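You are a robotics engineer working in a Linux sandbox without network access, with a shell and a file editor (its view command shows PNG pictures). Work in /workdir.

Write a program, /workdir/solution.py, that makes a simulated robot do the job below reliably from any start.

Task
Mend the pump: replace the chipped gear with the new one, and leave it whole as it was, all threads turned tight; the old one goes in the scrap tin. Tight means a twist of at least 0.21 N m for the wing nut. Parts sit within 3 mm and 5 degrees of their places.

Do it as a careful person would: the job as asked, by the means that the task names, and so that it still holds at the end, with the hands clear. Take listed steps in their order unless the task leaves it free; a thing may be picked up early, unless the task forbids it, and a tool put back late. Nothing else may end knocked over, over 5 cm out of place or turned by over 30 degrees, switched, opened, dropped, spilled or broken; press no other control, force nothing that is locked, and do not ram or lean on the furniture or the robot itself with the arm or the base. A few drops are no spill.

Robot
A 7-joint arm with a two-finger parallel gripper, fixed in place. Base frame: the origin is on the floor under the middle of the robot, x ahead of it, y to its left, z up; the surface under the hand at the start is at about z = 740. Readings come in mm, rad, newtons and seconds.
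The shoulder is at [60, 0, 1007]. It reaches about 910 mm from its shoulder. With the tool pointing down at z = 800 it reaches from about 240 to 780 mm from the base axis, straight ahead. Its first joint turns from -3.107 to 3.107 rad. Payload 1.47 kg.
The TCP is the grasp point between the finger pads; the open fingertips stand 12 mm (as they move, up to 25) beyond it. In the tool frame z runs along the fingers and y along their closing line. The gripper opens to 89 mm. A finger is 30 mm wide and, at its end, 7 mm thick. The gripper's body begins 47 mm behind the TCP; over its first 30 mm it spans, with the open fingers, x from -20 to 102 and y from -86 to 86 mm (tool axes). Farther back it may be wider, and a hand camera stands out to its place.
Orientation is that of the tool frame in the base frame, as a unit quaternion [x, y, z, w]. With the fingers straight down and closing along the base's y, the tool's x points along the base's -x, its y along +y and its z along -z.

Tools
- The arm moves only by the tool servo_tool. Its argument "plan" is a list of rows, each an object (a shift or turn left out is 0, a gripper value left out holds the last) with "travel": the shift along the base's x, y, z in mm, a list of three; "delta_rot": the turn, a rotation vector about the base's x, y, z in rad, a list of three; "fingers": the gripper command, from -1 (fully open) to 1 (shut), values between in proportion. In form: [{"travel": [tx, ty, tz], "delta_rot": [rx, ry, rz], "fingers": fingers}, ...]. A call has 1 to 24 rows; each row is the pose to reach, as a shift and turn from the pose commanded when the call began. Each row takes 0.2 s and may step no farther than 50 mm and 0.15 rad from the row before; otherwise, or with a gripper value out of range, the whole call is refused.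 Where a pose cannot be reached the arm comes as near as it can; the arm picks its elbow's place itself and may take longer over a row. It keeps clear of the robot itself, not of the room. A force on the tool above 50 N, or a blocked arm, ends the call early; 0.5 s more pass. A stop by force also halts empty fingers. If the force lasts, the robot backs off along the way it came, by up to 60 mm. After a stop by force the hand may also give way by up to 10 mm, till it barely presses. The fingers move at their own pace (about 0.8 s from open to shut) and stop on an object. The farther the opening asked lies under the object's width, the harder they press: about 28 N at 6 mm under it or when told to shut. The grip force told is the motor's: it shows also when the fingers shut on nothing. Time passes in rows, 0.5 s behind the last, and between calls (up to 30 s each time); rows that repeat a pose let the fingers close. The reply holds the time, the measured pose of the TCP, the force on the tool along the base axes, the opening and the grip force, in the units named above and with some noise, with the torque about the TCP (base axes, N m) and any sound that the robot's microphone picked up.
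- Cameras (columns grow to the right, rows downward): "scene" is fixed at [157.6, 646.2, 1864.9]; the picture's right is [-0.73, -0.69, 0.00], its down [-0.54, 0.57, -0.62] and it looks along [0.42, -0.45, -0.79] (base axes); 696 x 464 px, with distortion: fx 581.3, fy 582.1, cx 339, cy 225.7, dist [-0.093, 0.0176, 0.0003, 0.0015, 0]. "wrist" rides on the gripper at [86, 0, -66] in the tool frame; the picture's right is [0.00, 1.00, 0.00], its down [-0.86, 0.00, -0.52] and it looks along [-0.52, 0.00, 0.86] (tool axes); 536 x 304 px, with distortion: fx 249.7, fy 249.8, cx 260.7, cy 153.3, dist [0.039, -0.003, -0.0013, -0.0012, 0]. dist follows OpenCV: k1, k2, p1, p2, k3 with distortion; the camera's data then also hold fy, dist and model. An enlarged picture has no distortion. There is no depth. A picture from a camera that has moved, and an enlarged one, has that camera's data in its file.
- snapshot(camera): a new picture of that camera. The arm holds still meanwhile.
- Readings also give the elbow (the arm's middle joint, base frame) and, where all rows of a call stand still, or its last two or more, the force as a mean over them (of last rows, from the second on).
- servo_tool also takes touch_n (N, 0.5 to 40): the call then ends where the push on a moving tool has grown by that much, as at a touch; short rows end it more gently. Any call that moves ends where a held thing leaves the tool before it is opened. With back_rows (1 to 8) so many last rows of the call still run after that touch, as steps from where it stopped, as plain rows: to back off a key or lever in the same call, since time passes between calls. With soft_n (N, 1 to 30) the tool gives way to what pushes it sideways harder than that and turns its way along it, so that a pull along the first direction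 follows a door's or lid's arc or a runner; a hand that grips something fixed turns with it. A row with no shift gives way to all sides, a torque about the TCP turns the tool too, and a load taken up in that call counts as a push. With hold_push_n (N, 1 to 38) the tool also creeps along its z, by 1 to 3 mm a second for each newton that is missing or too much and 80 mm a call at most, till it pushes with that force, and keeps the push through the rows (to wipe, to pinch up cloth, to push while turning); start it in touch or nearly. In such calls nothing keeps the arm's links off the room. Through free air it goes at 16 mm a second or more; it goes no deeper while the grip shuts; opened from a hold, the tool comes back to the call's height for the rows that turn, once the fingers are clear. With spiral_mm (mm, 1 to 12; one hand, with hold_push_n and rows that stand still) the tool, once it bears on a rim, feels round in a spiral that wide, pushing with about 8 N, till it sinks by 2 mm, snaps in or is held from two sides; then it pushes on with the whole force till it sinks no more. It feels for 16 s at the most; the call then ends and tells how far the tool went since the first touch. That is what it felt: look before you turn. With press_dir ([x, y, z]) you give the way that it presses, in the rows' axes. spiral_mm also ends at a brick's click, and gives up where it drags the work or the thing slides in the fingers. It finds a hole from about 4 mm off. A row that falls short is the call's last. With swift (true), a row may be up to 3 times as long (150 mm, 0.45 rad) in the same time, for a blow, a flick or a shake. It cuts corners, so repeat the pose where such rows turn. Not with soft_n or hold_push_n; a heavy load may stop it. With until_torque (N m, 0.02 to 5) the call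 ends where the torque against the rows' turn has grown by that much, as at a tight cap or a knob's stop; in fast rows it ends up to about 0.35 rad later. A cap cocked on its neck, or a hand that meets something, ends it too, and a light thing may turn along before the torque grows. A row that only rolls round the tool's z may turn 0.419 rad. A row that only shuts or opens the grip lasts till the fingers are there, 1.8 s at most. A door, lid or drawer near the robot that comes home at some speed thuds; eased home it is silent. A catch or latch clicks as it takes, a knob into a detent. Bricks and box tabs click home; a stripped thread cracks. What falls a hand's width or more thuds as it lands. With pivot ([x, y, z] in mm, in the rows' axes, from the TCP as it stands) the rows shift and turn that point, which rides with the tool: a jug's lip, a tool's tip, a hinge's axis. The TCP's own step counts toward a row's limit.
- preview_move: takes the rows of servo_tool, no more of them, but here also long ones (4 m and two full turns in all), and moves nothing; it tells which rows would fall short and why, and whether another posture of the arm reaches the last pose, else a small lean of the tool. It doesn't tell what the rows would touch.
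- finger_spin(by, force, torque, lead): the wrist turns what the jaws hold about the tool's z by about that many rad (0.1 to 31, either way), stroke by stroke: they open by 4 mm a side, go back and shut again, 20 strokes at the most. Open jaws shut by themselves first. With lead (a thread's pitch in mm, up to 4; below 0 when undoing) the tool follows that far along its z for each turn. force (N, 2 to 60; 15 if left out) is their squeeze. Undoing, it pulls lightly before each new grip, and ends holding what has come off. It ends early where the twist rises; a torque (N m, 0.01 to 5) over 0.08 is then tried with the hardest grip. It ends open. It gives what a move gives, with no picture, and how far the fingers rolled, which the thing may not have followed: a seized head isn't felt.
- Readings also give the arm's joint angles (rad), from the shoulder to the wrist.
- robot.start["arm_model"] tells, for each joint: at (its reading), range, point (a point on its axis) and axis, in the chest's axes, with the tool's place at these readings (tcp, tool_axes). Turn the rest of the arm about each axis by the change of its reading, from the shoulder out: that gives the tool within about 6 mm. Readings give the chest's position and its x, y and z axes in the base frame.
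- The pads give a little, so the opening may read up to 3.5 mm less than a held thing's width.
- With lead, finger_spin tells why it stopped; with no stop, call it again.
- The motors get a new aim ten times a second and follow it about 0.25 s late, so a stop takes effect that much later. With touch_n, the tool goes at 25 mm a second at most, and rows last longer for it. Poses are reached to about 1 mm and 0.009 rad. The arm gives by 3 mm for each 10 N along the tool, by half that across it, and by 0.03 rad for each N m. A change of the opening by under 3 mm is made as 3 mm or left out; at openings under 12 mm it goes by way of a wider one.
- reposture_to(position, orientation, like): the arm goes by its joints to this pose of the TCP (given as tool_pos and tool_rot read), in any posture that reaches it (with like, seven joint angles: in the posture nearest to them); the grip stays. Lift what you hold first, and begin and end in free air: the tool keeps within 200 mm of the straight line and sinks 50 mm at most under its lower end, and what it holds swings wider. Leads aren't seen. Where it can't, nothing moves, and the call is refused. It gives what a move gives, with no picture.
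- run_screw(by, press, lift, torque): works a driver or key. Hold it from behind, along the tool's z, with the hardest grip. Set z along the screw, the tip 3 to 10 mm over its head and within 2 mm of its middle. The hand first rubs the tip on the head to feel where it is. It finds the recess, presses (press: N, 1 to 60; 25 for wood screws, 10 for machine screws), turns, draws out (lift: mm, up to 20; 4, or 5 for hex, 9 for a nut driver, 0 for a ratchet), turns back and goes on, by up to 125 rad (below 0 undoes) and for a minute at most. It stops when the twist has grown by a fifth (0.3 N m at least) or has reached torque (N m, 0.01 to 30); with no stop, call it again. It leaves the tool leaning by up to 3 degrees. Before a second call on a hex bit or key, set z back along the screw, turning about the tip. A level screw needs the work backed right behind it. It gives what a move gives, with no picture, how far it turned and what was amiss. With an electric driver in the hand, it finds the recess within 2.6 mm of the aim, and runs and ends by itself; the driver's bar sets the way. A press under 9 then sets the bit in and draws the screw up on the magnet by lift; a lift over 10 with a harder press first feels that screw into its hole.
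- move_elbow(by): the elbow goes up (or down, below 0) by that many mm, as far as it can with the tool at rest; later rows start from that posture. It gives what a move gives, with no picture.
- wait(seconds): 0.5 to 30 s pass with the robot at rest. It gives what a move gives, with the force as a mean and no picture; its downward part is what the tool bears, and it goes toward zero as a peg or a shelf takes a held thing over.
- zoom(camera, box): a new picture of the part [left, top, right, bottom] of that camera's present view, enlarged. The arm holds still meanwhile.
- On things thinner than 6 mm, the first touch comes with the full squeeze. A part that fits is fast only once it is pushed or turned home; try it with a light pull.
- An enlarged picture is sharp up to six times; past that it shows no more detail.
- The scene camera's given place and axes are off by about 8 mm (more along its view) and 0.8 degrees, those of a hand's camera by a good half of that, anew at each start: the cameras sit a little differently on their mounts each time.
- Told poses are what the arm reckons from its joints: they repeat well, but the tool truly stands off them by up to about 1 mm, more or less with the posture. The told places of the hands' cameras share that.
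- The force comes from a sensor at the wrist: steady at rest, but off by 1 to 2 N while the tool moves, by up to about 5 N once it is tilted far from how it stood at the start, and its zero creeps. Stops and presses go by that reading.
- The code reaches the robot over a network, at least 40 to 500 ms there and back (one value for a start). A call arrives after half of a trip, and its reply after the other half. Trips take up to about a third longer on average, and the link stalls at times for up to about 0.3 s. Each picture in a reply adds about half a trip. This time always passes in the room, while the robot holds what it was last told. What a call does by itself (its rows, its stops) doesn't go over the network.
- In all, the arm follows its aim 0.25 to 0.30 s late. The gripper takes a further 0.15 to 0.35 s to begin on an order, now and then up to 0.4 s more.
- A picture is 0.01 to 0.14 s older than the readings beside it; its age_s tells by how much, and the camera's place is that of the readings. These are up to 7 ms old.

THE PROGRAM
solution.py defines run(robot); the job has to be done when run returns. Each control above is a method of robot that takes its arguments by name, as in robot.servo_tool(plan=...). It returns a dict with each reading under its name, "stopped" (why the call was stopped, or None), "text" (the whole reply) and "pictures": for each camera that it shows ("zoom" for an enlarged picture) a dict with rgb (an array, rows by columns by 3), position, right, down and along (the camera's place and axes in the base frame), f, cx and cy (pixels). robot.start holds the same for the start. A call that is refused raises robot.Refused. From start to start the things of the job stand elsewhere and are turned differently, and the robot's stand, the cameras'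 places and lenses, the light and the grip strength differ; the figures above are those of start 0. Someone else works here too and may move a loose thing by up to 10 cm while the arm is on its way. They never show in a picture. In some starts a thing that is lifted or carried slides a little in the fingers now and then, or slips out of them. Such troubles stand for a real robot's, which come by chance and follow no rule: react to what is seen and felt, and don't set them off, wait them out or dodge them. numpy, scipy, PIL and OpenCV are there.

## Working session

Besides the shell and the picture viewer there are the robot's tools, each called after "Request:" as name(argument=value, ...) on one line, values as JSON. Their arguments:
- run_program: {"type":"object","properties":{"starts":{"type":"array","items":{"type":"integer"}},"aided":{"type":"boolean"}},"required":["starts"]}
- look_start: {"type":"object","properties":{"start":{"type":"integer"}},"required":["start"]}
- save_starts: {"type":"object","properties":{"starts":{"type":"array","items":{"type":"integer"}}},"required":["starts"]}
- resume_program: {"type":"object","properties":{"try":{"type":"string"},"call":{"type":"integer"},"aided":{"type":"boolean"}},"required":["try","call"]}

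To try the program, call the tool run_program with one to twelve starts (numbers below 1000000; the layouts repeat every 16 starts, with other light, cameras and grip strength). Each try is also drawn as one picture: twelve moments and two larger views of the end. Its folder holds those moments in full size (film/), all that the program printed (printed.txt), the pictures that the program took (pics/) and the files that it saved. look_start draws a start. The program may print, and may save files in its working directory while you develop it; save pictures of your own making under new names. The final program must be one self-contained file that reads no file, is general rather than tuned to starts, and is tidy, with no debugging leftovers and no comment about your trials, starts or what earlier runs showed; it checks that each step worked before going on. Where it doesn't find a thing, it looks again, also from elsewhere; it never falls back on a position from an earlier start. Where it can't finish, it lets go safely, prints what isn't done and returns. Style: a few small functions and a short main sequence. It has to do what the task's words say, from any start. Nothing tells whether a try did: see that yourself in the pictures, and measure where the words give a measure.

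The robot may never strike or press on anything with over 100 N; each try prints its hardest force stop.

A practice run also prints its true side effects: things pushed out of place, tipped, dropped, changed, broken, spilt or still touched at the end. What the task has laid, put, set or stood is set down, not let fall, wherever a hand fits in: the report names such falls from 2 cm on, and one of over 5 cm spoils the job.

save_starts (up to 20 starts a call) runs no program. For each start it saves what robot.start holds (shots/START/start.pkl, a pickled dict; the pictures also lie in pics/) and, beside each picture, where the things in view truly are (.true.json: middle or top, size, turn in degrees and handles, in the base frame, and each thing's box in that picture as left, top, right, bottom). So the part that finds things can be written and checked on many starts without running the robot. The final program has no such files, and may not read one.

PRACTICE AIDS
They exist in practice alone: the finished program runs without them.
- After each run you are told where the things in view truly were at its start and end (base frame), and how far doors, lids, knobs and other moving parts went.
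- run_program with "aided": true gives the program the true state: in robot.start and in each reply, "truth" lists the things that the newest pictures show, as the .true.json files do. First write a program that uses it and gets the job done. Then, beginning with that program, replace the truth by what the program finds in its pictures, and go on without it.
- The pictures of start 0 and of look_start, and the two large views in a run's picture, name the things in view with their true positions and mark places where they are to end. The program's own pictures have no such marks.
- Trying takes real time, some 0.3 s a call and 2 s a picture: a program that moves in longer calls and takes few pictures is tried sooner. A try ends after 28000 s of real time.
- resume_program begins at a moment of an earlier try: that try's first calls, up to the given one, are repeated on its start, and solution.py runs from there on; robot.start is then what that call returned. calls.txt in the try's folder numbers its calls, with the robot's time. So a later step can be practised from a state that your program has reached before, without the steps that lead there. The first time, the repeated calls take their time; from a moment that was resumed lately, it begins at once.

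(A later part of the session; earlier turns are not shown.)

```bash
cd /workdir; ls; ls dev src; wc -l src/*.py; cat src/geom.py src/parts.py
```

```text
dev
pics
runs
shots
solution.py
src
start0
dev:
aid.py
aided.py
aided_lib.py
all_scene.png
all_wrist.png
base.py
build.py
cal12.pkl
cal12.py
cal14.pkl
cal14.py
data.py
dbg.py
dims.py
drop.py
e1.py
e2.py
e3.py
ed.py
f.sh
ik.py
lg.sh
m1.png
m2.png
mk.sh
mont.py
p1.py
p2.py
rp.py
show.sh
src_v1
src_v2
stats.py
sum.sh
t1.py
t10.py
t11.py
t12.py
t13.py
t14.py
t15.py
t16.py
t17.py
t18.py
t19.py
t2.py
t20.py
t3.py
t4.py
t5.py
t6.py
t7.py
t8.py
t9.py

src:
finding.py
geom.py
hand.py
job.py
parts.py
skills.py
vision.py
  235 src/finding.py
  170 src/geom.py
  139 src/hand.py
  137 src/job.py
   95 src/parts.py
  292 src/skills.py
  219 src/vision.py
 1287 total
from collections import namedtuple
from copy import copy
from itertools import permutations, product

import cv2
import numpy as np
from scipy.spatial import ConvexHull, KDTree
from scipy.spatial.transform import Rotation

PI = np.pi
UP = np.array([0.0, 0.0, 1.0])
FLIP = np.diag([-1.0, 1.0, -1.0, 1.0])      # the tool with its fingers down and its camera towards the robot
inverse = np.linalg.inv


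# ---------------------------------------------------------------- poses (4 x 4 matrices, mm and rad)

def pose(at=(0, 0, 0), yaw=0.0, turn=(0, 0, 0)):
    """Turned by yaw about z, then by the rotation vector turn, then shifted to at."""
    matrix = np.eye(4)
    matrix[:3, :3] = cv2.Rodrigues(np.array(turn, float))[0] @ cv2.Rodrigues(UP * yaw)[0]
    matrix[:3, 3] = at
    return matrix


def carry(matrix, points):
    return np.asarray(points, float) @ matrix[:3, :3].T + matrix[:3, 3]


def nudged(matrix, change):
    """The pose shifted by change[:3] and turned about its own origin by change[3:]."""
    result = pose(matrix[:3, 3] + change[:3], turn=change[3:])
    result[:3, :3] = result[:3, :3] @ matrix[:3, :3]
    return result


def yaw_of(matrix):
    return np.arctan2(matrix[1, 0] - matrix[0, 1], matrix[0, 0] + matrix[1, 1])


def tilt_of(matrix):
    return np.arccos(np.clip(matrix[2, 2], -1, 1))


def wrap(angle, period=2 * PI):
    return (angle + period / 2) % period - period / 2


def unit(vector):
    return vector / (np.linalg.norm(vector, axis=-1, keepdims=True) + 1e-12)


def apart(a, b):
    """Level distance between two points."""
    return np.hypot(a[0] - b[0], a[1] - b[1])


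# ---------------------------------------------------------------- shapes

def circle(radius, x=0.0, sides=32):
    angles = np.arange(sides) * 2 * PI / sides
    return np.c_[x + radius * np.cos(angles), radius * np.sin(angles)]


def mirrored(quarter):
    """A whole outline from its part in the first quadrant."""
    half = np.vstack([quarter, np.array(quarter)[::-1] * [-1, 1]])
    return np.vstack([half, -half])


def level(outline, z):
    return np.c_[outline, np.full(len(outline), float(z))]


def prism(outline, low, high):
    return np.vstack([level(outline, low), level(outline, high)])


def lathe(*profile, x=0.0):
    """A convex turned solid from its (radius, height) pairs."""
    return np.vstack([level(circle(radius, x), z) for radius, z in profile])


def rim(radius, z, x=0.0, facing=1):
    """The edge of a bore in a face that looks up (1) or down (-1)."""
    return level(circle(radius, x), z), facing


def faces_of(corners):
    """The planes of a convex solid, and its edges: both ends and the normals of both faces."""
    hull = ConvexHull(corners)
    normals = hull.equations[:, :3]
    edges = [(*corners[np.delete(hull.simplices[face], k)], normals[face], normals[other])
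             for face, neighbours in enumerate(hull.neighbors) for k, other in enumerate(neighbours)
             if other > face and normals[face] @ normals[other] < 0.9999]
    return np.unique(hull.equations.round(5), axis=0), edges


def sampled(edges, spacing):
    """Evenly spread along the edges: the point, the tangent and the normals of both faces."""
    return np.array([(a + (b - a) * (i + 0.5) / count, unit(b - a), left, right) for a, b, left, right in edges
                     for count in [max(1, round(np.linalg.norm(b - a) / spacing))] for i in range(count)])


def flush(samples, planes):
    """Which edge samples vanish in a face of another solid."""
    depth = samples[:, 0] @ planes[:, :3].T + planes[:, 3]
    return (abs(depth.max(1)) < 0.01) & ((samples[:, 2:] * planes[depth.argmax(1), None, :3]).sum(2).max(1) > 0.9999)


class Shape:
    """Points along the edges of convex solids, and along rims drawn on their level faces."""

    def __init__(self, solids, rims=(), spacing=1.0):
        self.solids, self.rims = list(solids), list(rims)
        self.planes, edges = zip(*map(faces_of, self.solids))
        groups = [sampled(own, spacing) for own in edges]
        for k, other in permutations(range(len(groups)), 2):
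            groups[k] = groups[k][~flush(groups[k], self.planes[other])]
        groups += [sampled([(a, b, UP * facing, UP * facing) for a, b in zip(ring, np.roll(ring, 1, axis=0))], spacing)
                   for ring, facing in self.rims]
        self.points, self.tangents, self.left, self.right = np.vstack(groups).transpose(1, 0, 2)
        bend = (self.left * self.right).sum(1)
        self.sharp = (bend < 0.8) | (bend > 0.99995)
        self.corners = np.vstack(self.solids)
        self.centre = (self.corners.min(0) + self.corners.max(0)) / 2
        self.radius = np.linalg.norm(self.corners - self.centre, axis=1).max()

    def middle(self, where):
        return carry(where, self.centre)

    def lowest(self, where):
        return carry(where, self.corners)[:, 2].min()

    def highest(self, where):
        return carry(where, self.corners)[:, 2].max()

    def contains(self, point):
        return any((planes[:, :3] @ point + planes[:, 3] < 0).all() for planes in self.planes)

    def resting(self, tilt, spin, yaw):
        """The pose in which it lies on the plane z = 0, with its middle over the origin."""
        turned = pose(yaw=yaw) @ pose(yaw=spin, turn=(tilt, 0, 0))
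        return pose(np.r_[-self.middle(turned)[:2], -self.lowest(turned)]) @ turned

    def hides(self, points, eye):
        """Which of the points lie behind this shape as seen from the eye, all in its own frame."""
        hidden = np.zeros(len(points), bool)
        for planes in self.planes:
            start = points @ planes[:, :3].T + planes[:, 3] + 0.12
            rate = planes[:, :3] @ eye + planes[:, 3] + 0.12 - start
            meet = -start / np.where(rate == 0, 1e-9, rate)
            hidden |= np.where(rate < 0, meet, 0).max(1) < np.where(rate < 0, 1, meet).min(1)
        return hidden

    def outline(self, eye, most):
        """The edge points that show from the eye, with their tangents."""
        sight = unit(eye - self.points)
        left, right = (sight * self.left).sum(1), (sight * self.right).sum(1)
        drawn = np.flatnonzero(np.where(self.sharp, np.maximum(left, right) > 0, left * right < 0))
        drawn = drawn[np.linspace(0, len(drawn) - 1, min(most, len(drawn))).astype(int)]
        drawn = drawn[~self.hides(self.points[drawn], eye)]
        return self.points[drawn], self.tangents[drawn]


def joined(*placed, spacing=1.0):
    """One shape from (shape, pose) pairs."""
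    solids = [carry(where, solid) for shape, where in placed for solid in shape.solids]
    rims = [(carry(where, ring), facing) for shape, where in placed for ring, facing in shape.rims]
    return Shape(solids, rims, spacing)
from geom import *


# ---------------------------------------------------------------- the things of the job (origin at the foot)

def arc(radius, x, y, degrees):
    return np.c_[x + radius * np.cos(np.radians(degrees)), y + radius * np.sin(np.radians(degrees))]


def teeth(low):
    flank = np.array([(12.5, 1.8), (16.5, 2.3), (18.5, 1.8), (20.8, 0.5)])
    tooth = prism(np.vstack([flank, flank * [1, -1]]), low, 28)
    return [lathe((13, low), (13, 28))] + [carry(pose(yaw=k * PI / 5), tooth) for k in range(10)]


OVAL = mirrored(arc(29, 34, 0, [0, 30, 60, 90]))
WING = np.array([(x, y, z) for x, z in [(5, 9), (8.3, 17), (13, 18), (14.6, 13.2), (10.3, 5), (5.4, 3.5)]
                 for y in (-1.5, 1.5)])
CAP = Shape([lathe((10.5, 0), (10.9, 0.8), (10.9, 14.6), (9.2, 16))], [rim(9.15, 16), rim(5.3, 0, facing=-1)], 0.5)
PULLEY = Shape([lathe((11, 0), (11, 13)), lathe((28, 13), (28, 14), (20, 20)), lathe((20, 20), (28, 26), (28, 28))],
               [rim(5.3, 28), rim(5.3, 0, facing=-1)])
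NUT = Shape([lathe((6.6, 0), (6.6, 9.1)), WING, WING * [-1, 1, 1]], [rim(3.6, 9.1), rim(3.6, 0, facing=-1)], 0.5)
COVER = Shape([prism(OVAL, 0, 10), lathe((11, 10), (11, 20), x=18), lathe((10.8, 10), (10.8, 18), (10, 19), x=-18)],
              [rim(5.5, 20, 18), rim(4, 10, 52), rim(4, 10, -52)])
GEAR = Shape([*teeth(8), lathe((3.8, 0), (5, 1.2), (5, 42.8), (3.8, 44))])
DRIVE = Shape(teeth(26))
BODY = Shape([prism(mirrored([(79.7, 49.7)]), 0.5, 9.5), prism(OVAL, 10, 42), lathe((5, 42), (5, 98.5), (3.5, 100), x=18),
              lathe((3, 42), (3, 63), (2, 64), x=52), lathe((3, 42), (3, 63), (2, 64), x=-52)],
             [(level(mirrored(arc(21.7, 18, 0, range(6, 147, 10))), 42), 1)], 1.5)
TIN = Shape([prism(mirrored(arc(9.8, 52.5, 37.5, [0, 22, 45, 68, 90])), 0, 30)], spacing=2)
FINGER = Shape([prism(mirrored([(15, 3.5)]) + [0, 3.5], -45, 0), prism(mirrored([(15, 7)]) + [0, 7], -60, -13)], spacing=9)


def reach(gap):
    """How far the fingertips stand beyond the TCP at that opening."""
    return np.interp(gap, [0, 8, 14, 22, 30, 40, 56, 70, 89], [24.6, 25.1, 25.5, 25.5, 25.1, 24.3, 21.9, 19, 12.3])


# A way to lie: tilted by that many degrees, after one of the spins about its own axis. The fingers then take it at
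# the waist, that high over its foot, where it is that wide.
Rest = namedtuple("Rest", "tilt width waist spins", defaults=[0, 0, (0,)])
CAP_RESTS = [Rest(0, 21.6, 2.5), Rest(90, 21.6, 8), Rest(180, 21.6, 3.5)]
PULLEY_RESTS = [Rest(0, 56, 12), Rest(36, 56, 12), Rest(90, 56, 20.5), Rest(180, 56, 13.5)]
NUT_RESTS = [Rest(0, 3.2, 11.5), Rest(46, 14, 5.5, (67, -67)), Rest(90, 28.5, 13, (20, -20)), Rest(119, 29.2, 13),
             Rest(180, 13.5, 3.5)]
GEAR_RESTS = [Rest(0, 10, 30.5), Rest(27.5, 10, 30.5), Rest(90, 41, 18), Rest(135, 41, 18)]


class Thing:
    """period: the turn after which it looks the same (0 if round); side and height: from where it is best seen
    (the hand's yaw on the pump's, and its height over the thing); yellow: whether its colour tells it;
    near: where to search for it; felt: whether it stands upright at a height that is known by touch."""

    def __init__(self, name, shape, period, rests=(Rest(0),), side=PI, height=150, yellow=False):
        self.name, self.shape, self.period, self.rests = name, shape, period, rests
        self.side, self.height, self.yellow = side, height, yellow
        self.pose, self.near, self.felt = None, None, False
        self.lyings = [shape.resting(*np.radians([rest.tilt, spin]), yaw) for rest in rests for spin in rest.spins
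                       for yaw in np.arange(0, 2 * PI if rest.tilt % 180 else period + 0.01, PI / 20)]

    @property
    def middle(self):
        return self.shape.middle(self.pose)

    def alike(self, where, other):
        """Of the poses in which it looks as it does at where, the nearest to the other."""
        spin = yaw_of(inverse(where) @ other)
        return where @ pose(yaw=spin - (wrap(spin, self.period) if self.period else 0))


class Part(Thing):
    """seat: its place on the pump; slide: how far it must rise from there to be free."""

    def __init__(self, name, shape, period, rests, seat, slide, yellow=False):
        super().__init__(name, shape, period, rests, side=PI * (seat[0] >= 0), yellow=yellow)
        self.seat, self.slide, self.seated = pose(seat), slide, True

    @property
    def rest(self):
        return min(self.rests, key=lambda rest: abs(np.radians(rest.tilt) - tilt_of(self.pose)))

    @property
    def width(self):
        return self.rest.width

    @property
    def tumbled(self):
        return self.rest.tilt > 40

    def reversed(self, where):
        """The pose in which it would look much the same, end for end, or None if it can't rest so."""
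        waists = [rest.waist for rest in self.rests if rest.tilt == 90]
        if waists and any(abs(np.radians(180 - rest.tilt) - tilt_of(where)) < 0.2 for rest in self.rests):
            return where @ pose(UP * 2 * waists[0], turn=(PI, 0, 0))
        return None
```

```bash
cd /workdir; cat src/vision.py src/hand.py
```

```text
from parts import *


# ---------------------------------------------------------------- seeing

COMPASS = circle(1, sides=16)[:8]


def camera_pose(picture):
    axes = np.column_stack([picture[key] for key in ("right", "down", "along")])
    return pose(picture["position"], turn=Rotation.from_matrix(axes).as_rotvec())


def tones_of(rgb):
    """Brightness and two colour contrasts, on a log scale."""
    red, green, blue = cv2.split(np.log(rgb.astype(np.float32) + 20))
    return cv2.merge([(red + green + blue) / 3, red - blue, 0.8 * (red + blue - 2 * green)])


def fingers(tool, gap):
    return [(FINGER, tool @ pose((0, side * gap / 2, reach(gap)), PI / 2 - side * PI / 2)) for side in (1, -1)]


class View:
    """A picture without distortion, its colour gradients, and the shapes known to stand in the way."""

    def __init__(self, tones, camera, focus, middle, blockers=(), blur=1.0):
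        self.tones, self.camera, self.focus, self.middle = tones, camera, focus, np.array(middle)
        self.blockers, self.size = list(blockers), np.array(tones.shape[1::-1])
        smooth = cv2.GaussianBlur(tones, (0, 0), blur)
        dx, dy = (cv2.Sobel(smooth, cv2.CV_32F, k, 1 - k, scale=1 / 8) for k in (1, 0))
        tensor = cv2.merge([(dx * dx).sum(2), (dx * dy).sum(2), (dy * dy).sum(2)])
        self.tensor = np.nan_to_num(tensor)
        self.grain = 2.5 * np.sqrt(np.nanmedian(np.append(tensor[..., 0] + tensor[..., 2], 0))) + 0.004

    @property
    def eye(self):
        return self.camera[:3, 3]

    def project(self, points, camera=None):
        local = carry(inverse(self.camera if camera is None else camera), points)
        return local[..., :2] / np.maximum(local[..., 2:], 1) * self.focus + self.middle

    def scale(self, point):
        """Pixels per mm at that point."""
        return self.focus / max((point - self.eye) @ self.camera[:3, 2], 1)

    def behind(self, things):
        """The same picture, with those shapes in the way too."""
        view = copy(self)
        view.blockers = self.blockers + things
        return view

    def covered(self, things):
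        """The pixels that those shapes cover."""
        mask = np.zeros(self.size[::-1], np.uint8)
        for corners in [carry(where, solid) for shape, where in things for solid in shape.solids]:
            cv2.fillConvexPoly(mask, cv2.convexHull(self.project(corners).clip(-9999, 9999).astype(np.int32)), 1)
        return mask > 0

    def is_yellow(self, shape, where):
        shown = self.covered([(shape, where)]) & ~self.covered(self.blockers)
        return (self.tones[shown, 2] < -0.1).sum() > 0.4 * shown.sum()

    def overhead(self, centre, half, pitch):
        """The level square around centre as seen straight down from the same place, at pitch mm per pixel."""
        steps = np.arange(-half, half, pitch)
        plane = centre + np.stack(np.broadcast_arrays(-steps[None], steps[:, None], 0), -1)
        tones = cv2.GaussianBlur(self.tones, (0, 0), max(0.4 * pitch * self.scale(centre), 0.3))
        tones[self.covered(self.blockers)] = np.nan
        tones = cv2.remap(tones, self.project(plane).astype(np.float32), None, cv2.INTER_LINEAR,
                          borderValue=(np.nan,) * 3)
        offset = (self.eye - centre)[:2] * [-1, 1]
        flat = View(tones, pose(self.eye) @ FLIP, (self.eye[2] - centre[2]) / pitch, (half + offset) / pitch, blur=0.7)
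        flat.plane = plane
        return flat

    def edges(self, shape, where, most):
        """The shape's visible edge points (its own frame), their pixels and their normals in the picture."""
        points, tangents = shape.outline(carry(inverse(where), self.eye), most)
        placed = carry(where, points)
        pixels = self.project(placed)
        keep = ((pixels > 2) & (pixels < self.size - 3)).all(1)
        for other, other_pose in self.blockers:
            back = inverse(other_pose)
            keep &= ~other.hides(carry(back, placed), carry(back, self.eye))
        along = self.project(carry(where, points + 0.1 * tangents)) - pixels
        return points[keep], pixels[keep], unit(along[keep])[:, ::-1] * [1, -1]

    def strength(self, tensor, normals):
        """Gradient across the normals, and from 0 to 1 how much that looks like an edge."""
        nx, ny = normals[..., 0], normals[..., 1]
        across = np.maximum(tensor[..., 0] * nx * nx + 2 * tensor[..., 1] * nx * ny + tensor[..., 2] * ny * ny, 0)
        share = across / (tensor[..., 0] + tensor[..., 2] + 1e-9)
        return np.sqrt(across), share ** 3 * across / (across + self.grain ** 2)

    def match(self, pixels, normals, spread):
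        """For each edge point the offset along its normal to the likeliest edge, and that edge's quality."""
        steps = np.arange(-int(2.5 * spread + 2), int(2.5 * spread + 2) + 1)
        line = (pixels[:, None] + steps[:, None] * normals[:, None]).astype(np.float32)
        slope, quality = self.strength(cv2.remap(self.tensor, line, None, cv2.INTER_LINEAR), normals[:, None])
        before, here, after = slope[:, :-2], slope[:, 1:-1], slope[:, 2:]
        offsets = steps[1:-1] + 0.5 * (after - before) / np.maximum(2 * here - before - after, 1e-9)
        quality = np.where((here >= before) & (here > after), quality[:, 1:-1], 0)
        best = (quality * np.sqrt(here) * np.exp(-0.5 * (steps[1:-1] / spread) ** 2)).argmax(1)
        rows = np.arange(len(best))
        return np.clip(offsets[rows, best], steps[0], steps[-1]), quality[rows, best]

    def hits(self, shape, where):
        """For each visible edge point of the shape: from 0 to 1 how well it meets an edge, its pixel, its normal."""
        _, pixels, normals = self.edges(shape, where, 900)
        spread = max(0.8, 0.3 * self.scale(where[:3, 3]))
        offsets, quality = self.match(pixels, normals, spread) if len(pixels) else np.zeros((2, 0))
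        return quality * np.exp(-0.5 * (offsets / spread) ** 2), pixels, normals


def weakest(hits, normals, counts):
    """The share of edge points that found an edge, for the direction in which fewest did. hits[k] sums up
    counts[k] points with the normal normals[k]."""
    weights = (COMPASS[::2] @ normals.T) ** 2
    return (np.tensordot(weights / np.maximum(weights @ counts, 15)[:, None], hits, 1)).min(0)


def score(shape, where, view):
    """From 0 to 1: how much of the shape's outline the view shows at that pose."""
    hits, _, normals = view.hits(shape, where)
    return weakest(hits, normals, np.ones(len(hits)))


def telling(shape, where, other, view):
    """From 0 to 1: how well the view shows the edges that the shape has at that pose, and not at the other."""
    hits, pixels, _ = view.hits(shape, where)
    own = KDTree(view.edges(shape, other, 2000)[1]).query(pixels)[0] > view.scale(where[:3, 3])
    return (hits[own].sum() + 4) / (own.sum() + 16)


def fit(shape, where, views, freedom, start=3.0):
    """Pull the shape's edges onto the pictures' edges, which lie up to about twice start (mm) off. freedom
    holds the expected error of its pose: three shifts and three turns, in the base frame. With six more the
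    camera's own pose is refined as well. Returns the pose and the camera's correction."""
    freedom = np.r_[freedom, np.zeros(12 - len(freedom))]
    total, free = np.zeros(12), np.flatnonzero(freedom)

    def poses(change):
        return nudged(where, change[:6]), pose(change[6:9], turn=change[9:])

    for spread in np.geomspace(start, 0.3, 4 + int(start ** 0.5 * 2)):
        placed, correction = poses(total)
        pairs = []
        for view in views:
            view = copy(view)
            told, view.camera = view.camera, view.camera @ correction
            points, pixels, normals = view.edges(shape, placed, 900)
            if len(points):
                px = max(spread * view.scale(where[:3, 3]), 0.8)
                offsets, quality = view.match(pixels, normals, px)
                pairs.append((view, told, points, normals / px, ((pixels * normals).sum(1) + offsets) / px, quality))
        if not pairs:
            break

        def misfit(change):
            moved, shift = poses(change)
            return np.concatenate([(view.project(carry(moved, points), told @ shift) * normals).sum(1) - aims
                                   for view, told, points, normals, aims, _ in pairs])

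        quality, error = np.concatenate([pair[-1] for pair in pairs]), misfit(total)
        slopes = np.column_stack([(misfit(total + 1e-3 * freedom * np.eye(12)[k]) - error) * 1e3 for k in free])
        step = np.zeros(len(free))
        for _ in range(4):
            weighted = slopes.T * (0.3 * quality / (1 + 4 * (error + slopes @ step) ** 2))
            step = -np.linalg.solve(weighted @ slopes + np.eye(len(free)), weighted @ error + total[free] / freedom[free])
        total[free] += step * freedom[free]
    return poses(total)


def guesses(shape, lyings, view, centre, half, count=10):
    """Slide the shape, in each of its resting poses, over the level square around centre: the best places."""
    pitch, margin, tiles = shape.radius / 22, 50, int(np.ceil(half / 55))
    lift = UP * 0.6 * shape.corners[:, 2].max()
    flat = view.overhead(centre + lift, half + margin * pitch, pitch)
    layers = np.array([cv2.GaussianBlur(cv2.dilate(flat.strength(flat.tensor, normal)[1].astype(np.float32), None),
                                        (0, 0), 0.8) for normal in COMPASS])
    layers -= 0.7 * layers.mean(0)
    span, found = int(np.ceil(half / tiles / pitch)), []
    for x, y in product(half * ((2 * np.arange(tiles) + 1) / tiles - 1), repeat=2):
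        for lying in lyings:
            where = pose(centre + [x, y, 0]) @ lying
            _, pixels, normals = flat.edges(shape, where, 160)
            turns = np.round(np.arctan2(normals[:, 1], normals[:, 0]) * 8 / PI).astype(int) % 8
            corners = np.clip(np.round(pixels).astype(int) - span, 0, flat.size - 2 * span)
            votes = np.zeros((8, 2 * span, 2 * span), np.float32)
            for k, (u, v) in zip(turns, corners):
                votes[k] += layers[k, v:v + 2 * span, u:u + 2 * span]
            _, best, _, (u, v) = cv2.minMaxLoc(weakest(votes, COMPASS, np.bincount(turns, minlength=8)))
            found.append((best, pose(((span - u) * pitch, (v - span) * pitch, 0)) @ where))
    kept = []
    for _, where in sorted(found, key=lambda pair: -pair[0]):
        near = [other for other in kept if apart(shape.middle(where), shape.middle(other)) < shape.radius]
        if len(near) < 4 and all(np.abs(where - other)[:3, :3].max() > 0.25 for other in near) and len(kept) < count:
            kept.append(where)
    return kept


def standouts(view, centre, half, size):
    """Places around centre where edges of all directions crowd as on a thing of that radius, the likeliest first."""
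    flat = view.overhead(centre, half, 1.5)
    xx, xy, yy = cv2.split(cv2.GaussianBlur(np.minimum(flat.tensor, 0.02).clip(-0.02), (0, 0), size / 4))
    crowd = np.sqrt(np.maximum((xx + yy) / 2 - np.hypot((xx - yy) / 2, xy), 0))
    peaks = (crowd == cv2.dilate(crowd, np.ones((int(size),) * 2))) & (crowd > 0.005)
    places = flat.plane[peaks]
    return places[np.argsort(-crowd[peaks] / (1 + np.linalg.norm(places - centre, axis=1) / half))]


def unevenness(flat, half):
    """For each place of an overhead view: how far the tones vary within half (x, y) mm and stray from the usual."""
    window = np.ones((2 * half[::-1] * flat.scale(flat.plane[0, 0])).astype(int))
    spread = sum(cv2.dilate(cv2.medianBlur(np.nan_to_num(sign * flat.tones, nan=9), 5), window, borderValue=(9,) * 3)
                 for sign in (1, -1))
    return spread.max(2) + np.nan_to_num(abs(flat.tones[..., 1] - np.nanmedian(flat.tones[..., 1])))
from parts import *


# ---------------------------------------------------------------- moving

SHOULDER = np.array([60.0, 0.0, 1007.0])


def state(at, yaw, lean=(0, 0)):
    """A pose of the hand: the TCP, the wrist's yaw (not wrapped) and the lean about x and y."""
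    return np.r_[at[:3], yaw, lean[:2]].astype(float)


def tool_pose(of):
    return pose(of[:3], of[3], (*of[4:], 0)) @ FLIP


def state_of(tool, near_yaw):
    upright = tool @ FLIP
    lean = unit(np.cross(UP, upright[:3, 2])) * tilt_of(upright)
    return state(tool[:3, 3], near_yaw + wrap(yaw_of(upright) - near_yaw), lean)


def raised(of, by):
    return of + [0, 0, by, 0, 0, 0]


def rolled(of, by):
    return of + [0, 0, 0, by, 0, 0]


def backed(of, by):
    """Drawn back along the fingers."""
    return of - np.r_[by * tool_pose(of)[:3, 2], 0, 0, 0]


def bearing(point):
    return np.arctan2(point[1], point[0] - SHOULDER[0])


def wound(of):
    """The same pose with its yaw in the middle of the wrist's range."""
    return rolled(of, wrap(of[3] - bearing(of) + PI) + bearing(of) - PI - of[3])


def eased(of):
    """About the same pose, with its yaw well inside the wrist's range."""
    return state(of, np.clip(wound(of)[3], bearing(of) - 5.9, bearing(of) - 0.3), of[4:])


def overreach(of):
    """By how many mm the wrist would be too far from the shoulder."""
    axis, inward = tool_pose(of)[:3, 2], SHOULDER - backed(of, 247)[:3]
    return np.linalg.norm(inward - 76 * unit(inward - axis * (axis @ inward))) - 642


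def drawn_in(of):
    """Shifted towards the robot as far as it takes to reach it."""
    while overreach(of) > 0 and apart(of, SHOULDER) > 300:
        of = of - np.r_[5 * unit(of[:2] - SHOULDER[:2]), 0, 0, 0, 0]
    return of


class Hand:
    """Keeps the commanded pose and the newest readings, and cuts paths into rows."""

    def __init__(self, robot):
        self.robot, self.reading = robot, robot.start
        self.aim = state_of(self.tool, 0.0)

    @property
    def tool(self):
        return pose(self.reading["tool_pos"], turn=Rotation.from_quat(self.reading["tool_rot"]).as_rotvec())

    @property
    def now(self):
        return state_of(self.tool, self.aim[3])

    @property
    def gap(self):
        return self.reading["finger_gap"]

    def call(self, control, **arguments):
        reply = getattr(self.robot, control)(**arguments)
        if "tool_pos" in reply:
            self.reading = reply
        return reply

    def unfold(self, goal):
        """Go to the goal with the elbow up, from where the whole bench is in reach."""
        self.call("reposture_to", position=goal[:3].tolist(),
                  orientation=Rotation.from_matrix(tool_pose(goal)[:3, :3]).as_quat().tolist(),
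                  like=[bearing(goal), 0.1, 0, 1.3, 0, 1.2, bearing(goal) - goal[3] - PI])
        self.aim = goal

    def trim(self):
        """In free air: make up for some of the level offset between aim and hand that stops leave behind."""
        self.aim = self.aim + (self.now - self.aim) * [0.5, 0.5, 0, 0, 0, 0]

    def move(self, *path, step=40.0, roll=0.4, settle=0, **options):
        """Follow a path of hand states and finger openings (mm). Returns why it ended early, or None."""
        rows, last = [], self.aim
        for item in path:
            if np.isscalar(item):
                rows.append((last, item))
                continue
            change = item - last
            only_rolls = np.abs(np.delete(change, 3)).max() < 1e-6
            turn = (abs(change[3]) + np.hypot(*change[4:])) / (roll if only_rolls else min(roll, 0.14))
            count = int(np.ceil(max(np.linalg.norm(change[:3]) / step, turn, 1e-9)))
            rows += [(last + change * (k + 1) / count, None) for k in range(count)]
            last = item
        rows += [(last, None)] * settle
        while rows:
            count = next((k for k, (row, _) in enumerate(rows[:24]) if abs(row[3] - self.aim[3]) > 3.2), 24)
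            trouble = self.send(rows[:count], options)
            if trouble:
                return trouble
            rows = rows[count:]
        return None

    def send(self, rows, options):
        back, plan = tool_pose(self.aim)[:3, :3].T, []
        for row, gap in rows:
            plan.append({"travel": (row - self.aim)[:3].tolist(),
                         "delta_rot": Rotation.from_matrix(tool_pose(row)[:3, :3] @ back).as_rotvec().tolist()})
            if gap is not None:
                plan[-1]["fingers"] = float(np.clip(1 - 2 * gap / 89, -1, 1))
        reply = self.call("servo_tool", plan=plan, **options)
        trouble = reply["stopped"] or ("out of reach" if "out of reach" in reply["text"] else None)
        line = np.array([self.aim] + [row for row, _ in rows])
        self.aim = line[-1]
        adrift = np.linalg.norm((self.now - self.aim)[:3]) > 3 > np.linalg.norm(reply["ft_force"])
        if trouble or adrift or "hold_push_n" in options:
            self.aim = state_of(self.tool, (line[:, 3].min() + line[:, 3].max()) / 2)
        if "on the row's line" in reply["text"]:
            line = np.concatenate([np.linspace(a, b, 50) for a, b in zip(line, line[1:])])
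            self.aim = line[np.linalg.norm((line - self.aim) * [1, 1, 1, 100, 100, 100], axis=1).argmin()]
        return trouble
```

```bash
cd /workdir; cat src/finding.py src/job.py
```

```text
from vision import *
from hand import *


# ---------------------------------------------------------------- knowing where things are

FAIR, SURE, CLEAR = 0.26, 0.33, 0.46            # scores: enough where a thing is expected, anywhere, to look no further


class Setback(Exception):
    """A step didn't work out and has to be tried again."""


class Bench:
    """The hand, the things and where they were last seen, and what the hand holds."""

    def __init__(self, robot):
        self.hand = Hand(robot)
        self.lens = robot.start["pictures"]["wrist"]
        self.mount, self.correction = inverse(self.hand.tool) @ camera_pose(self.lens), np.eye(4)
        self.cap = Part("shaft cap", CAP, 0, CAP_RESTS, (18, 0, 91), 9, yellow=True)
        self.pulley = Part("pulley", PULLEY, 0, PULLEY_RESTS, (18, 0, 62), 38)
        self.nuts = [Part("wing nut", NUT, PI, NUT_RESTS, (x, 0, 52), 12, yellow=True) for x in (52, -52)]
        self.cover = Part("cover", COVER, 2 * PI, [Rest(0, 58, 2.5)], (0, 0, 42), 58)
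        self.old = Part("chipped gear", GEAR, PI / 5, GEAR_RESTS, (-18, 0, 14), 28)
        self.new = Part("new gear", GEAR, PI / 5, GEAR_RESTS, (-18, 0, 14), 28)
        self.new.seated = False
        self.parts = [self.cap, self.pulley, *self.nuts, self.cover, self.old, self.new]
        self.pump = Thing("pump", self.assembly(), 2 * PI, side=-PI / 2, height=105)
        self.tin = Thing("scrap tin", TIN, PI, height=190)
        self.held, self.in_hand, self.charts, self.setbacks = None, None, [], 0

    def assembly(self):
        """The pump with those parts on it that show from outside."""
        fitted = [(part.shape, part.seat) for part in (self.cap, self.pulley, self.cover) if part.seated]
        return joined((BODY, pose()), *fitted, spacing=1.5)

    def place_parts(self):
        for part in self.parts:
            if part.seated:
                part.pose, part.felt = self.pump.pose @ part.seat, True

    def things(self, but=None):
        """Shapes and poses of all else that is known to be on the bench."""
        others = [thing for thing in (self.pump, self.tin, *self.parts) if thing not in (but, self.held)
                  and thing.pose is not None and not (but is self.pump and thing in self.parts and thing.seated)]
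        return [(BODY if thing is self.pump else thing.shape, thing.pose) for thing in others]

    def below(self, point):
        """The place on the bench under that point."""
        return np.r_[point[:2], self.pump.pose[2, 3] - 4]

    def load(self):
        return [(self.held.shape, self.hand.tool @ self.in_hand)] if self.held else []

    # ---- moving among them

    def move(self, *path, **options):
        """As Hand.move, but a stop that wasn't asked for, or a lost load, is a setback."""
        trouble, part = self.hand.move(*path, **options), self.held
        if part and ("left the tool" in (trouble or "") or self.hand.gap < 0.5 * part.width):
            self.held, part.pose, part.near = None, None, self.below(self.hand.now)
            raise Setback(f"the {part.name} slipped out of the fingers")
        if trouble and (trouble == "out of reach" or not {"touch_n", "until_torque", "hold_push_n"} & set(options)):
            raise Setback(f"the arm stopped: {trouble}")
        return trouble

    def travel(self, goal, *opening):
        """Go to the goal over the top of everything. The hand only turns about the vertical while it is upright."""
        here, goal = self.hand.aim, wound(goal)
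        ends = [here, state(here, here[3]), state(goal, goal[3]), goal]
        top = max([shape.highest(where) for shape, where in self.things()], default=900)
        hang = max([30] + [end[2] - self.held.shape.lowest(tool_pose(end) @ self.in_hand) for end in ends if self.held])
        path = [here]
        for end in ends:
            end = drawn_in(raised(end, max(top + hang + 10 - end[2], 0)))
            path += [end] if np.abs((end - path[-1]) * [1, 1, 1, 30, 30, 30]).max() > 2 else []
        self.move(*path[1:], goal, *opening)
        self.hand.trim()

    def view_from(self, point, yaw, height, ahead=0.0):
        """Hold the hand that high above the point and that far short of it, with empty fingers wide open."""
        opening = [89] if not self.held and self.hand.gap < 85 else []
        self.travel(drawn_in(eased(state(carry(pose(point, yaw), (-ahead, 0, height)), yaw))), *opening)

    def side(self, thing):
        """The hand's yaw for looking at the thing and gripping it. It is another one after each setback."""
        return yaw_of(self.pump.pose) + thing.side + (0, -0.9, 0.9, PI)[self.setbacks % 4]

    # ---- looking at them

    def look(self, point=None, half=None):
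        """An enlarged wrist picture that shows half mm around the point, or all that the camera sees."""
        size = np.array(self.lens["rgb"].shape[1::-1])
        box = np.r_[0, 0, size]
        if point is not None:
            local = carry(inverse(self.hand.tool @ self.mount @ self.correction), point)
            pixel = local[:2] / max(local[2], 1) * self.lens["f"] + [self.lens["cx"], self.lens["cy"]]
            margin = np.clip(half * self.lens["f"] / max(local[2], 1), 25, size[1] / 2)
            pixel = np.clip(pixel, margin, size - margin)
            box = np.r_[pixel - margin, pixel + margin]
        picture = self.hand.call("zoom", camera="wrist", box=[int(edge) for edge in box])["pictures"]["zoom"]
        return View(tones_of(picture["rgb"]), camera_pose(picture) @ self.correction, picture["f"],
                    (picture["cx"], picture["cy"]), fingers(self.hand.tool, self.hand.gap) + self.load())

    def refine(self, thing, where, views, felt=False):
        """How surely all the views show the thing at about that pose, and the pose that suits the last one."""
        shape, spin, start = thing.shape, 0.2 if thing.period else 0, thing.shape.radius / 12 + 1
        views = [view.behind([pair for pair in self.things(thing) if pair[0] is not TIN]) for view in views]
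        if thing in self.parts and not felt:
            where = fit(shape, where, views, [5, 5, 5, 0.1, 0.1, 0.2], start)[0]
        if tilt_of(where) < 0.08:
            where = pose(shape.middle(where), yaw_of(where)) @ pose(-shape.centre)
            where = fit(shape, where, views, [5, 5, 0 if felt else 3, 0, 0, spin], start)[0]
        fits = [fit(shape, where, [view], [2, 2, 0, 0, 0, spin], 1)[0] for view in views] if views[1:] else [where]
        return min(score(shape, at, view) for at, view in zip(fits, views)), fits[-1]

    def recognise(self, thing, view, centre, half):
        """The score and pose of what looks most like the thing, resting within half mm of centre."""
        found = [self.refine(thing, where, [view]) for where in guesses(thing.shape, thing.lyings, view, centre, half)]
        found = [(sure, where) for sure, where in found
                 if (not thing.yellow or view.is_yellow(thing.shape, where)) and not self.taken(thing, where)]
        return max(found, key=lambda pair: pair[0] - 0.03 * tilt_of(pair[1]), default=(0, None))

    def taken(self, thing, where):
        """Whether something else is known to be there."""
        middle = thing.shape.middle(where)
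        return thing in self.parts and not self.at_seat(thing, where) and any(
            shape is not TIN and shape.contains(carry(inverse(at), middle))
            or shape is thing.shape and apart(shape.middle(at), middle) < 0.6 * shape.radius
            for shape, at in self.things(thing))

    def at_seat(self, part, where, within=4.0):
        """Whether the part at that pose stands upright in line with its seat."""
        return apart(where[:3, 3], (self.pump.pose @ part.seat)[:3, 3]) < within and tilt_of(where) < 0.15

    def which_end(self, part, sure, where, view):
        """The score and pose of the part as found or end for end, going by the edges in which the two differ."""
        other = part.reversed(where)
        if other is not None:
            surer, other = self.refine(part, other, [view])
            view = view.behind(self.things(part))
            if surer > FAIR and telling(part.shape, other, where, view) > telling(part.shape, where, other, view):
                return surer, other
        return sure, where

    def sight(self, thing, least, *earlier):
        """Look for the thing where it should be, then close by. Returns the view if it was seen."""
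        shape = thing.shape
        view = self.look(thing.middle, shape.radius + (10 if earlier else 20))
        sure, where = self.refine(thing, thing.pose, [*earlier, view], thing.felt)
        if sure < CLEAR or thing in self.parts and not thing.felt:
            surer, other = self.recognise(thing, view, np.r_[thing.middle[:2], shape.lowest(thing.pose)], 40)
            if surer > max(SURE, sure + (0.16 if earlier else 0.08)):
                sure, where, thing.felt = surer, thing.alike(other, thing.pose), False
        if thing in self.parts and not thing.felt:
            sure, where = self.which_end(thing, sure, where, view)
        if sure < least:
            return None
        thing.pose = where
        return view

    def perches(self, thing):
        """Places on the pump and in the tin where a part may have come to lie."""
        if thing not in self.parts:
            return []
        top = 52 if self.cover.seated else 42
        on_pump = [thing.seat[:3, 3], (40, 0, 10), (-40, 0, 10), (30, 0, top), (-30, 0, top), (18, 0, 90)]
        return [*carry(self.pump.pose, on_pump), *carry(self.tin.pose, [(-25, 0, 4), (25, 0, 4)])]

    def search(self, thing):
        """Look the bench over from several sides, and closer at all that stands out. Yields likely poses."""
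        radius, tried = thing.shape.radius, []
        half = max(0.6 * radius + 15, 40)
        for *shift, turn in [(0, 0, -0.3), (0, 0, -1.5), (0, 0, 1.5), (-80, -250, -0.3), (-80, 250, -0.3)]:
            centre, found = thing.near + [*shift, 0], []
            self.view_from(centre, bearing(centre) + turn, 260, 70)
            places = standouts(self.look().behind(self.things(thing)), centre + UP * 15, 240, min(radius, 60))
            for place in sorted([*places[:8] - UP * 15, *self.perches(thing)], key=lambda at: apart(at, centre)):
                sure, where = self.recognise(thing, self.look(place + UP * 15, 0.8 * radius + half), place, half)
                if sure > FAIR and all(apart(thing.shape.middle(where), other) > 10 for other in tried):
                    found.append((sure, where))
                    if sure > CLEAR:
                        tried.append(thing.shape.middle(where))
                        break
            yield from [where for _, where in sorted(found, key=lambda pair: -pair[0])[:2]]

    def see(self, thing, least=FAIR):
        """Look at the thing from right above, following it if it has shifted. Returns the view if it was seen."""
        for _ in range(3):
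            before = thing.middle
            self.view_from(before, self.side(thing), thing.height)
            view = self.sight(thing, least)
            if view is None or apart(before, thing.middle) < 15:
                return view
        return None

    def find(self, thing):
        """Make sure where the thing is, searching for it with an empty hand if need be. Returns a view of it."""
        last = thing.pose
        if last is not None:
            thing.near = self.below(thing.middle)
            if view := self.see(thing):
                return view
        for where in [] if self.held else self.search(thing):
            thing.pose, thing.felt = where, False
            if view := self.see(thing, SURE):
                return view
            thing.pose = last
        raise Setback(f"the {thing.name} isn't to be seen")

    def inspect(self):
        """Measure how the held part sits in the fingers."""
        shape, tool = self.held.shape, self.hand.tool
        view = self.look(shape.middle(tool @ self.in_hand), shape.radius + 6)
        view.camera, view.blockers = inverse(tool) @ view.camera, fingers(np.eye(4), self.hand.gap)
        fits = [fit(shape, pose((0, 0, slip)) @ self.in_hand, [view], [1, 0.4, 2.5, 0.005, 0.06, 0.1], 2)[0]
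                for slip in (0, -3, 3)]
        best = max(fits, key=lambda where: score(shape, where, view))
        if score(shape, best, view) > FAIR:
            self.in_hand = best
        if tilt_of(FLIP @ self.in_hand) < 0.07:
            middle = shape.middle(self.in_hand)
            self.in_hand = pose(middle) @ FLIP @ pose(yaw=yaw_of(FLIP @ self.in_hand)) @ pose(-shape.centre)

    def free_spot(self, part):
        """A bare, even place for the part, near the pump and well clear of everything."""
        half = abs(carry(pose(yaw=yaw_of(self.pump.pose)), part.shape.corners)[:, :2]).max(0) + 18
        spread = np.min([unevenness(chart, half)[::5, ::5].ravel() for chart in self.charts], axis=0)
        spots = self.charts[0].plane[::5, ::5].reshape(-1, 3)
        taken = np.vstack([carry(where, shape.points[::20]) for shape, where in self.things()])
        room = KDTree(taken[:, :2]).query(spots[:, :2])[0] - part.shape.radius
        out, away = (np.linalg.norm((spots - point)[:, :2], axis=1) for point in (SHOULDER, self.pump.middle))
        cost = 400 * spread + away + 6 * np.maximum(70 - room, 0) + 10 * np.maximum(abs(out - 480) - 160, 0)
        return spots[np.argsort(cost)[8 * self.setbacks]]
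from skills import *


# ---------------------------------------------------------------- the job

HOME = (430, 130, 1050)                         # free air, where the arm sorts out its posture
AHEAD = np.array([600.0, 150.0, 750.0])         # where the search for the pump begins


def calibrate(bench):
    """Find the pump, and from four views and a touch on its cap both its place and the camera's true one."""
    pump, hand, views = bench.pump, bench.hand, []
    pump.near = AHEAD
    bench.find(pump)
    for k, side in enumerate((35, -35, -35, 35)):
        yaw = bearing(pump.middle) - 0.3 - k * PI / 2
        bench.view_from(carry(pose(pump.middle, yaw), (0, side, 0)), yaw, pump.height, 10)
        views.append(bench.look(pump.middle, 75))
    loose = [6, 6, 6, 0.02, 0.02, 0.02]
    where, correction = fit(pump.shape, pump.pose, views, [5, 5, 3, 0, 0, 0.05] + loose, 12)
    top = state(carry(where, (18, 0, 107 + reach(0))), hand.aim[3])
    bench.travel(raised(top, 14), 0)
    if not bench.move(raised(top, -12), step=2, touch_n=2):
        raise Setback("the pump isn't where it was seen")
    where[2, 3] += hand.now[2] - top[2]
    bench.move(raised(top, 30))
    where, correction = fit(pump.shape, where, views, [5, 5, 0, 0, 0, 0.05] + loose, 6)
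    for view in views:
        view.camera = view.camera @ correction
    if min(score(pump.shape, where, view) for view in views) < FAIR:
        raise Setback("the views of the pump disagree")
    bench.correction, pump.pose, pump.felt = bench.correction @ correction, where, True
    bench.place_parts()


def survey(bench):
    """Chart the bench before the pump, and find the tin and the new gear."""
    foot = bench.below(bench.pump.middle)
    before, bench.charts = foot - np.r_[150 * unit((foot - SHOULDER)[:2]), 0], []
    for side in (130, -130):
        bench.view_from(before + [0, side, 0], bearing(before) - 0.3, 300, 70)
        bench.charts.append(bench.look().overhead(before, 340, 2.0))
    for thing in (bench.tin, bench.new):
        thing.near = bench.below(carry(bench.pump.pose, (-170, 0, 0)))
        bench.find(thing)


def take_off(bench, part):
    locate_pump(bench)
    take(bench, part)
    park(bench)


def scrap(bench, gear):
    """Stand the gear in the tin and see that it is there."""
    tin = bench.tin

    def is_in_tin():
        bench.find(gear)
        return (np.abs(carry(inverse(tin.pose), gear.middle)) < (55, 40, 35)).all()

    bench.find(tin)
    locate_pump(bench)
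    if bench.setbacks > 3 and is_in_tin():
        return
    take(bench, gear)
    bench.find(tin)
    set_down(bench, [carry(tin.pose, (x, y, 4)) for x in (0, -30, 30) for y in (0, -16, 16)], righting=False)
    if not is_in_tin():
        raise Setback("the chipped gear isn't in the tin")


def take_straight(bench, part):
    """Take the part, and stand it up and take it anew till it is held from its top."""
    for _ in range(4):
        take(bench, part)
        if held_straight(bench):
            return
        park(bench)
    raise Setback(f"the {part.name} doesn't stand up")


def put_on(bench, part):
    """Fit the part to the pump, make it fast, and see that it sits right."""
    locate_pump(bench)
    take_straight(bench, part)
    insert(bench, part)
    if part is bench.cap:
        snap_on(bench)
    if part in bench.nuts:
        screw_on(bench, part)
    let_go(bench)
    part.seated = True
    locate_pump(bench)
    part.seated = bool(bench.see(part)) and bench.at_seat(part, part.pose, within=2.5)
    if not part.seated:
        raise Setback(f"the {part.name} doesn't sit right")


def free_hand(bench):
    """After a setback: put down what is held, or else open the fingers and draw them back."""
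    if bench.held:
        park(bench)
    else:
        bench.move(min(bench.hand.gap + SPARE, 89), bench.hand.aim, drawn_in(backed(bench.hand.aim, 40)))


def persist(bench, step, *arguments):
    """Do a step, again after each setback. Returns whether it worked."""
    hand = bench.hand
    for bench.setbacks in range(16):
        try:
            if bench.setbacks:
                free_hand(bench)
            if abs(hand.reading["joint angles"][2]) > 0.6:
                bench.travel(eased(state(HOME, hand.aim[3])))
                hand.unfold(hand.aim)
            step(bench, *arguments)
            return True
        except (Setback, hand.robot.Refused) as setback:
            print(f"Setback: {setback}.")
    return False


def run(robot):
    bench = Bench(robot)
    bench.hand.unfold(state(HOME, 0))
    outer = [bench.cap, bench.pulley, *bench.nuts, bench.cover]
    steps = ([("find the pump", calibrate), ("find the tin and the new gear", survey)]
             + [(f"take off the {part.name}", take_off, part) for part in outer]
             + [("put the chipped gear in the tin", scrap, bench.old)]
             + [(f"fit the {part.name}", put_on, part) for part in [bench.new, *outer[::-1]]])
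    while steps and persist(bench, *steps[0][1:]):
        steps.pop(0)
    persist(bench, free_hand)
    bench.hand.move(drawn_in(raised(bench.hand.aim, 80)))
    print("Not done: " + ", ".join(step[0] for step in steps) + "." if steps else "The pump is mended.")
```

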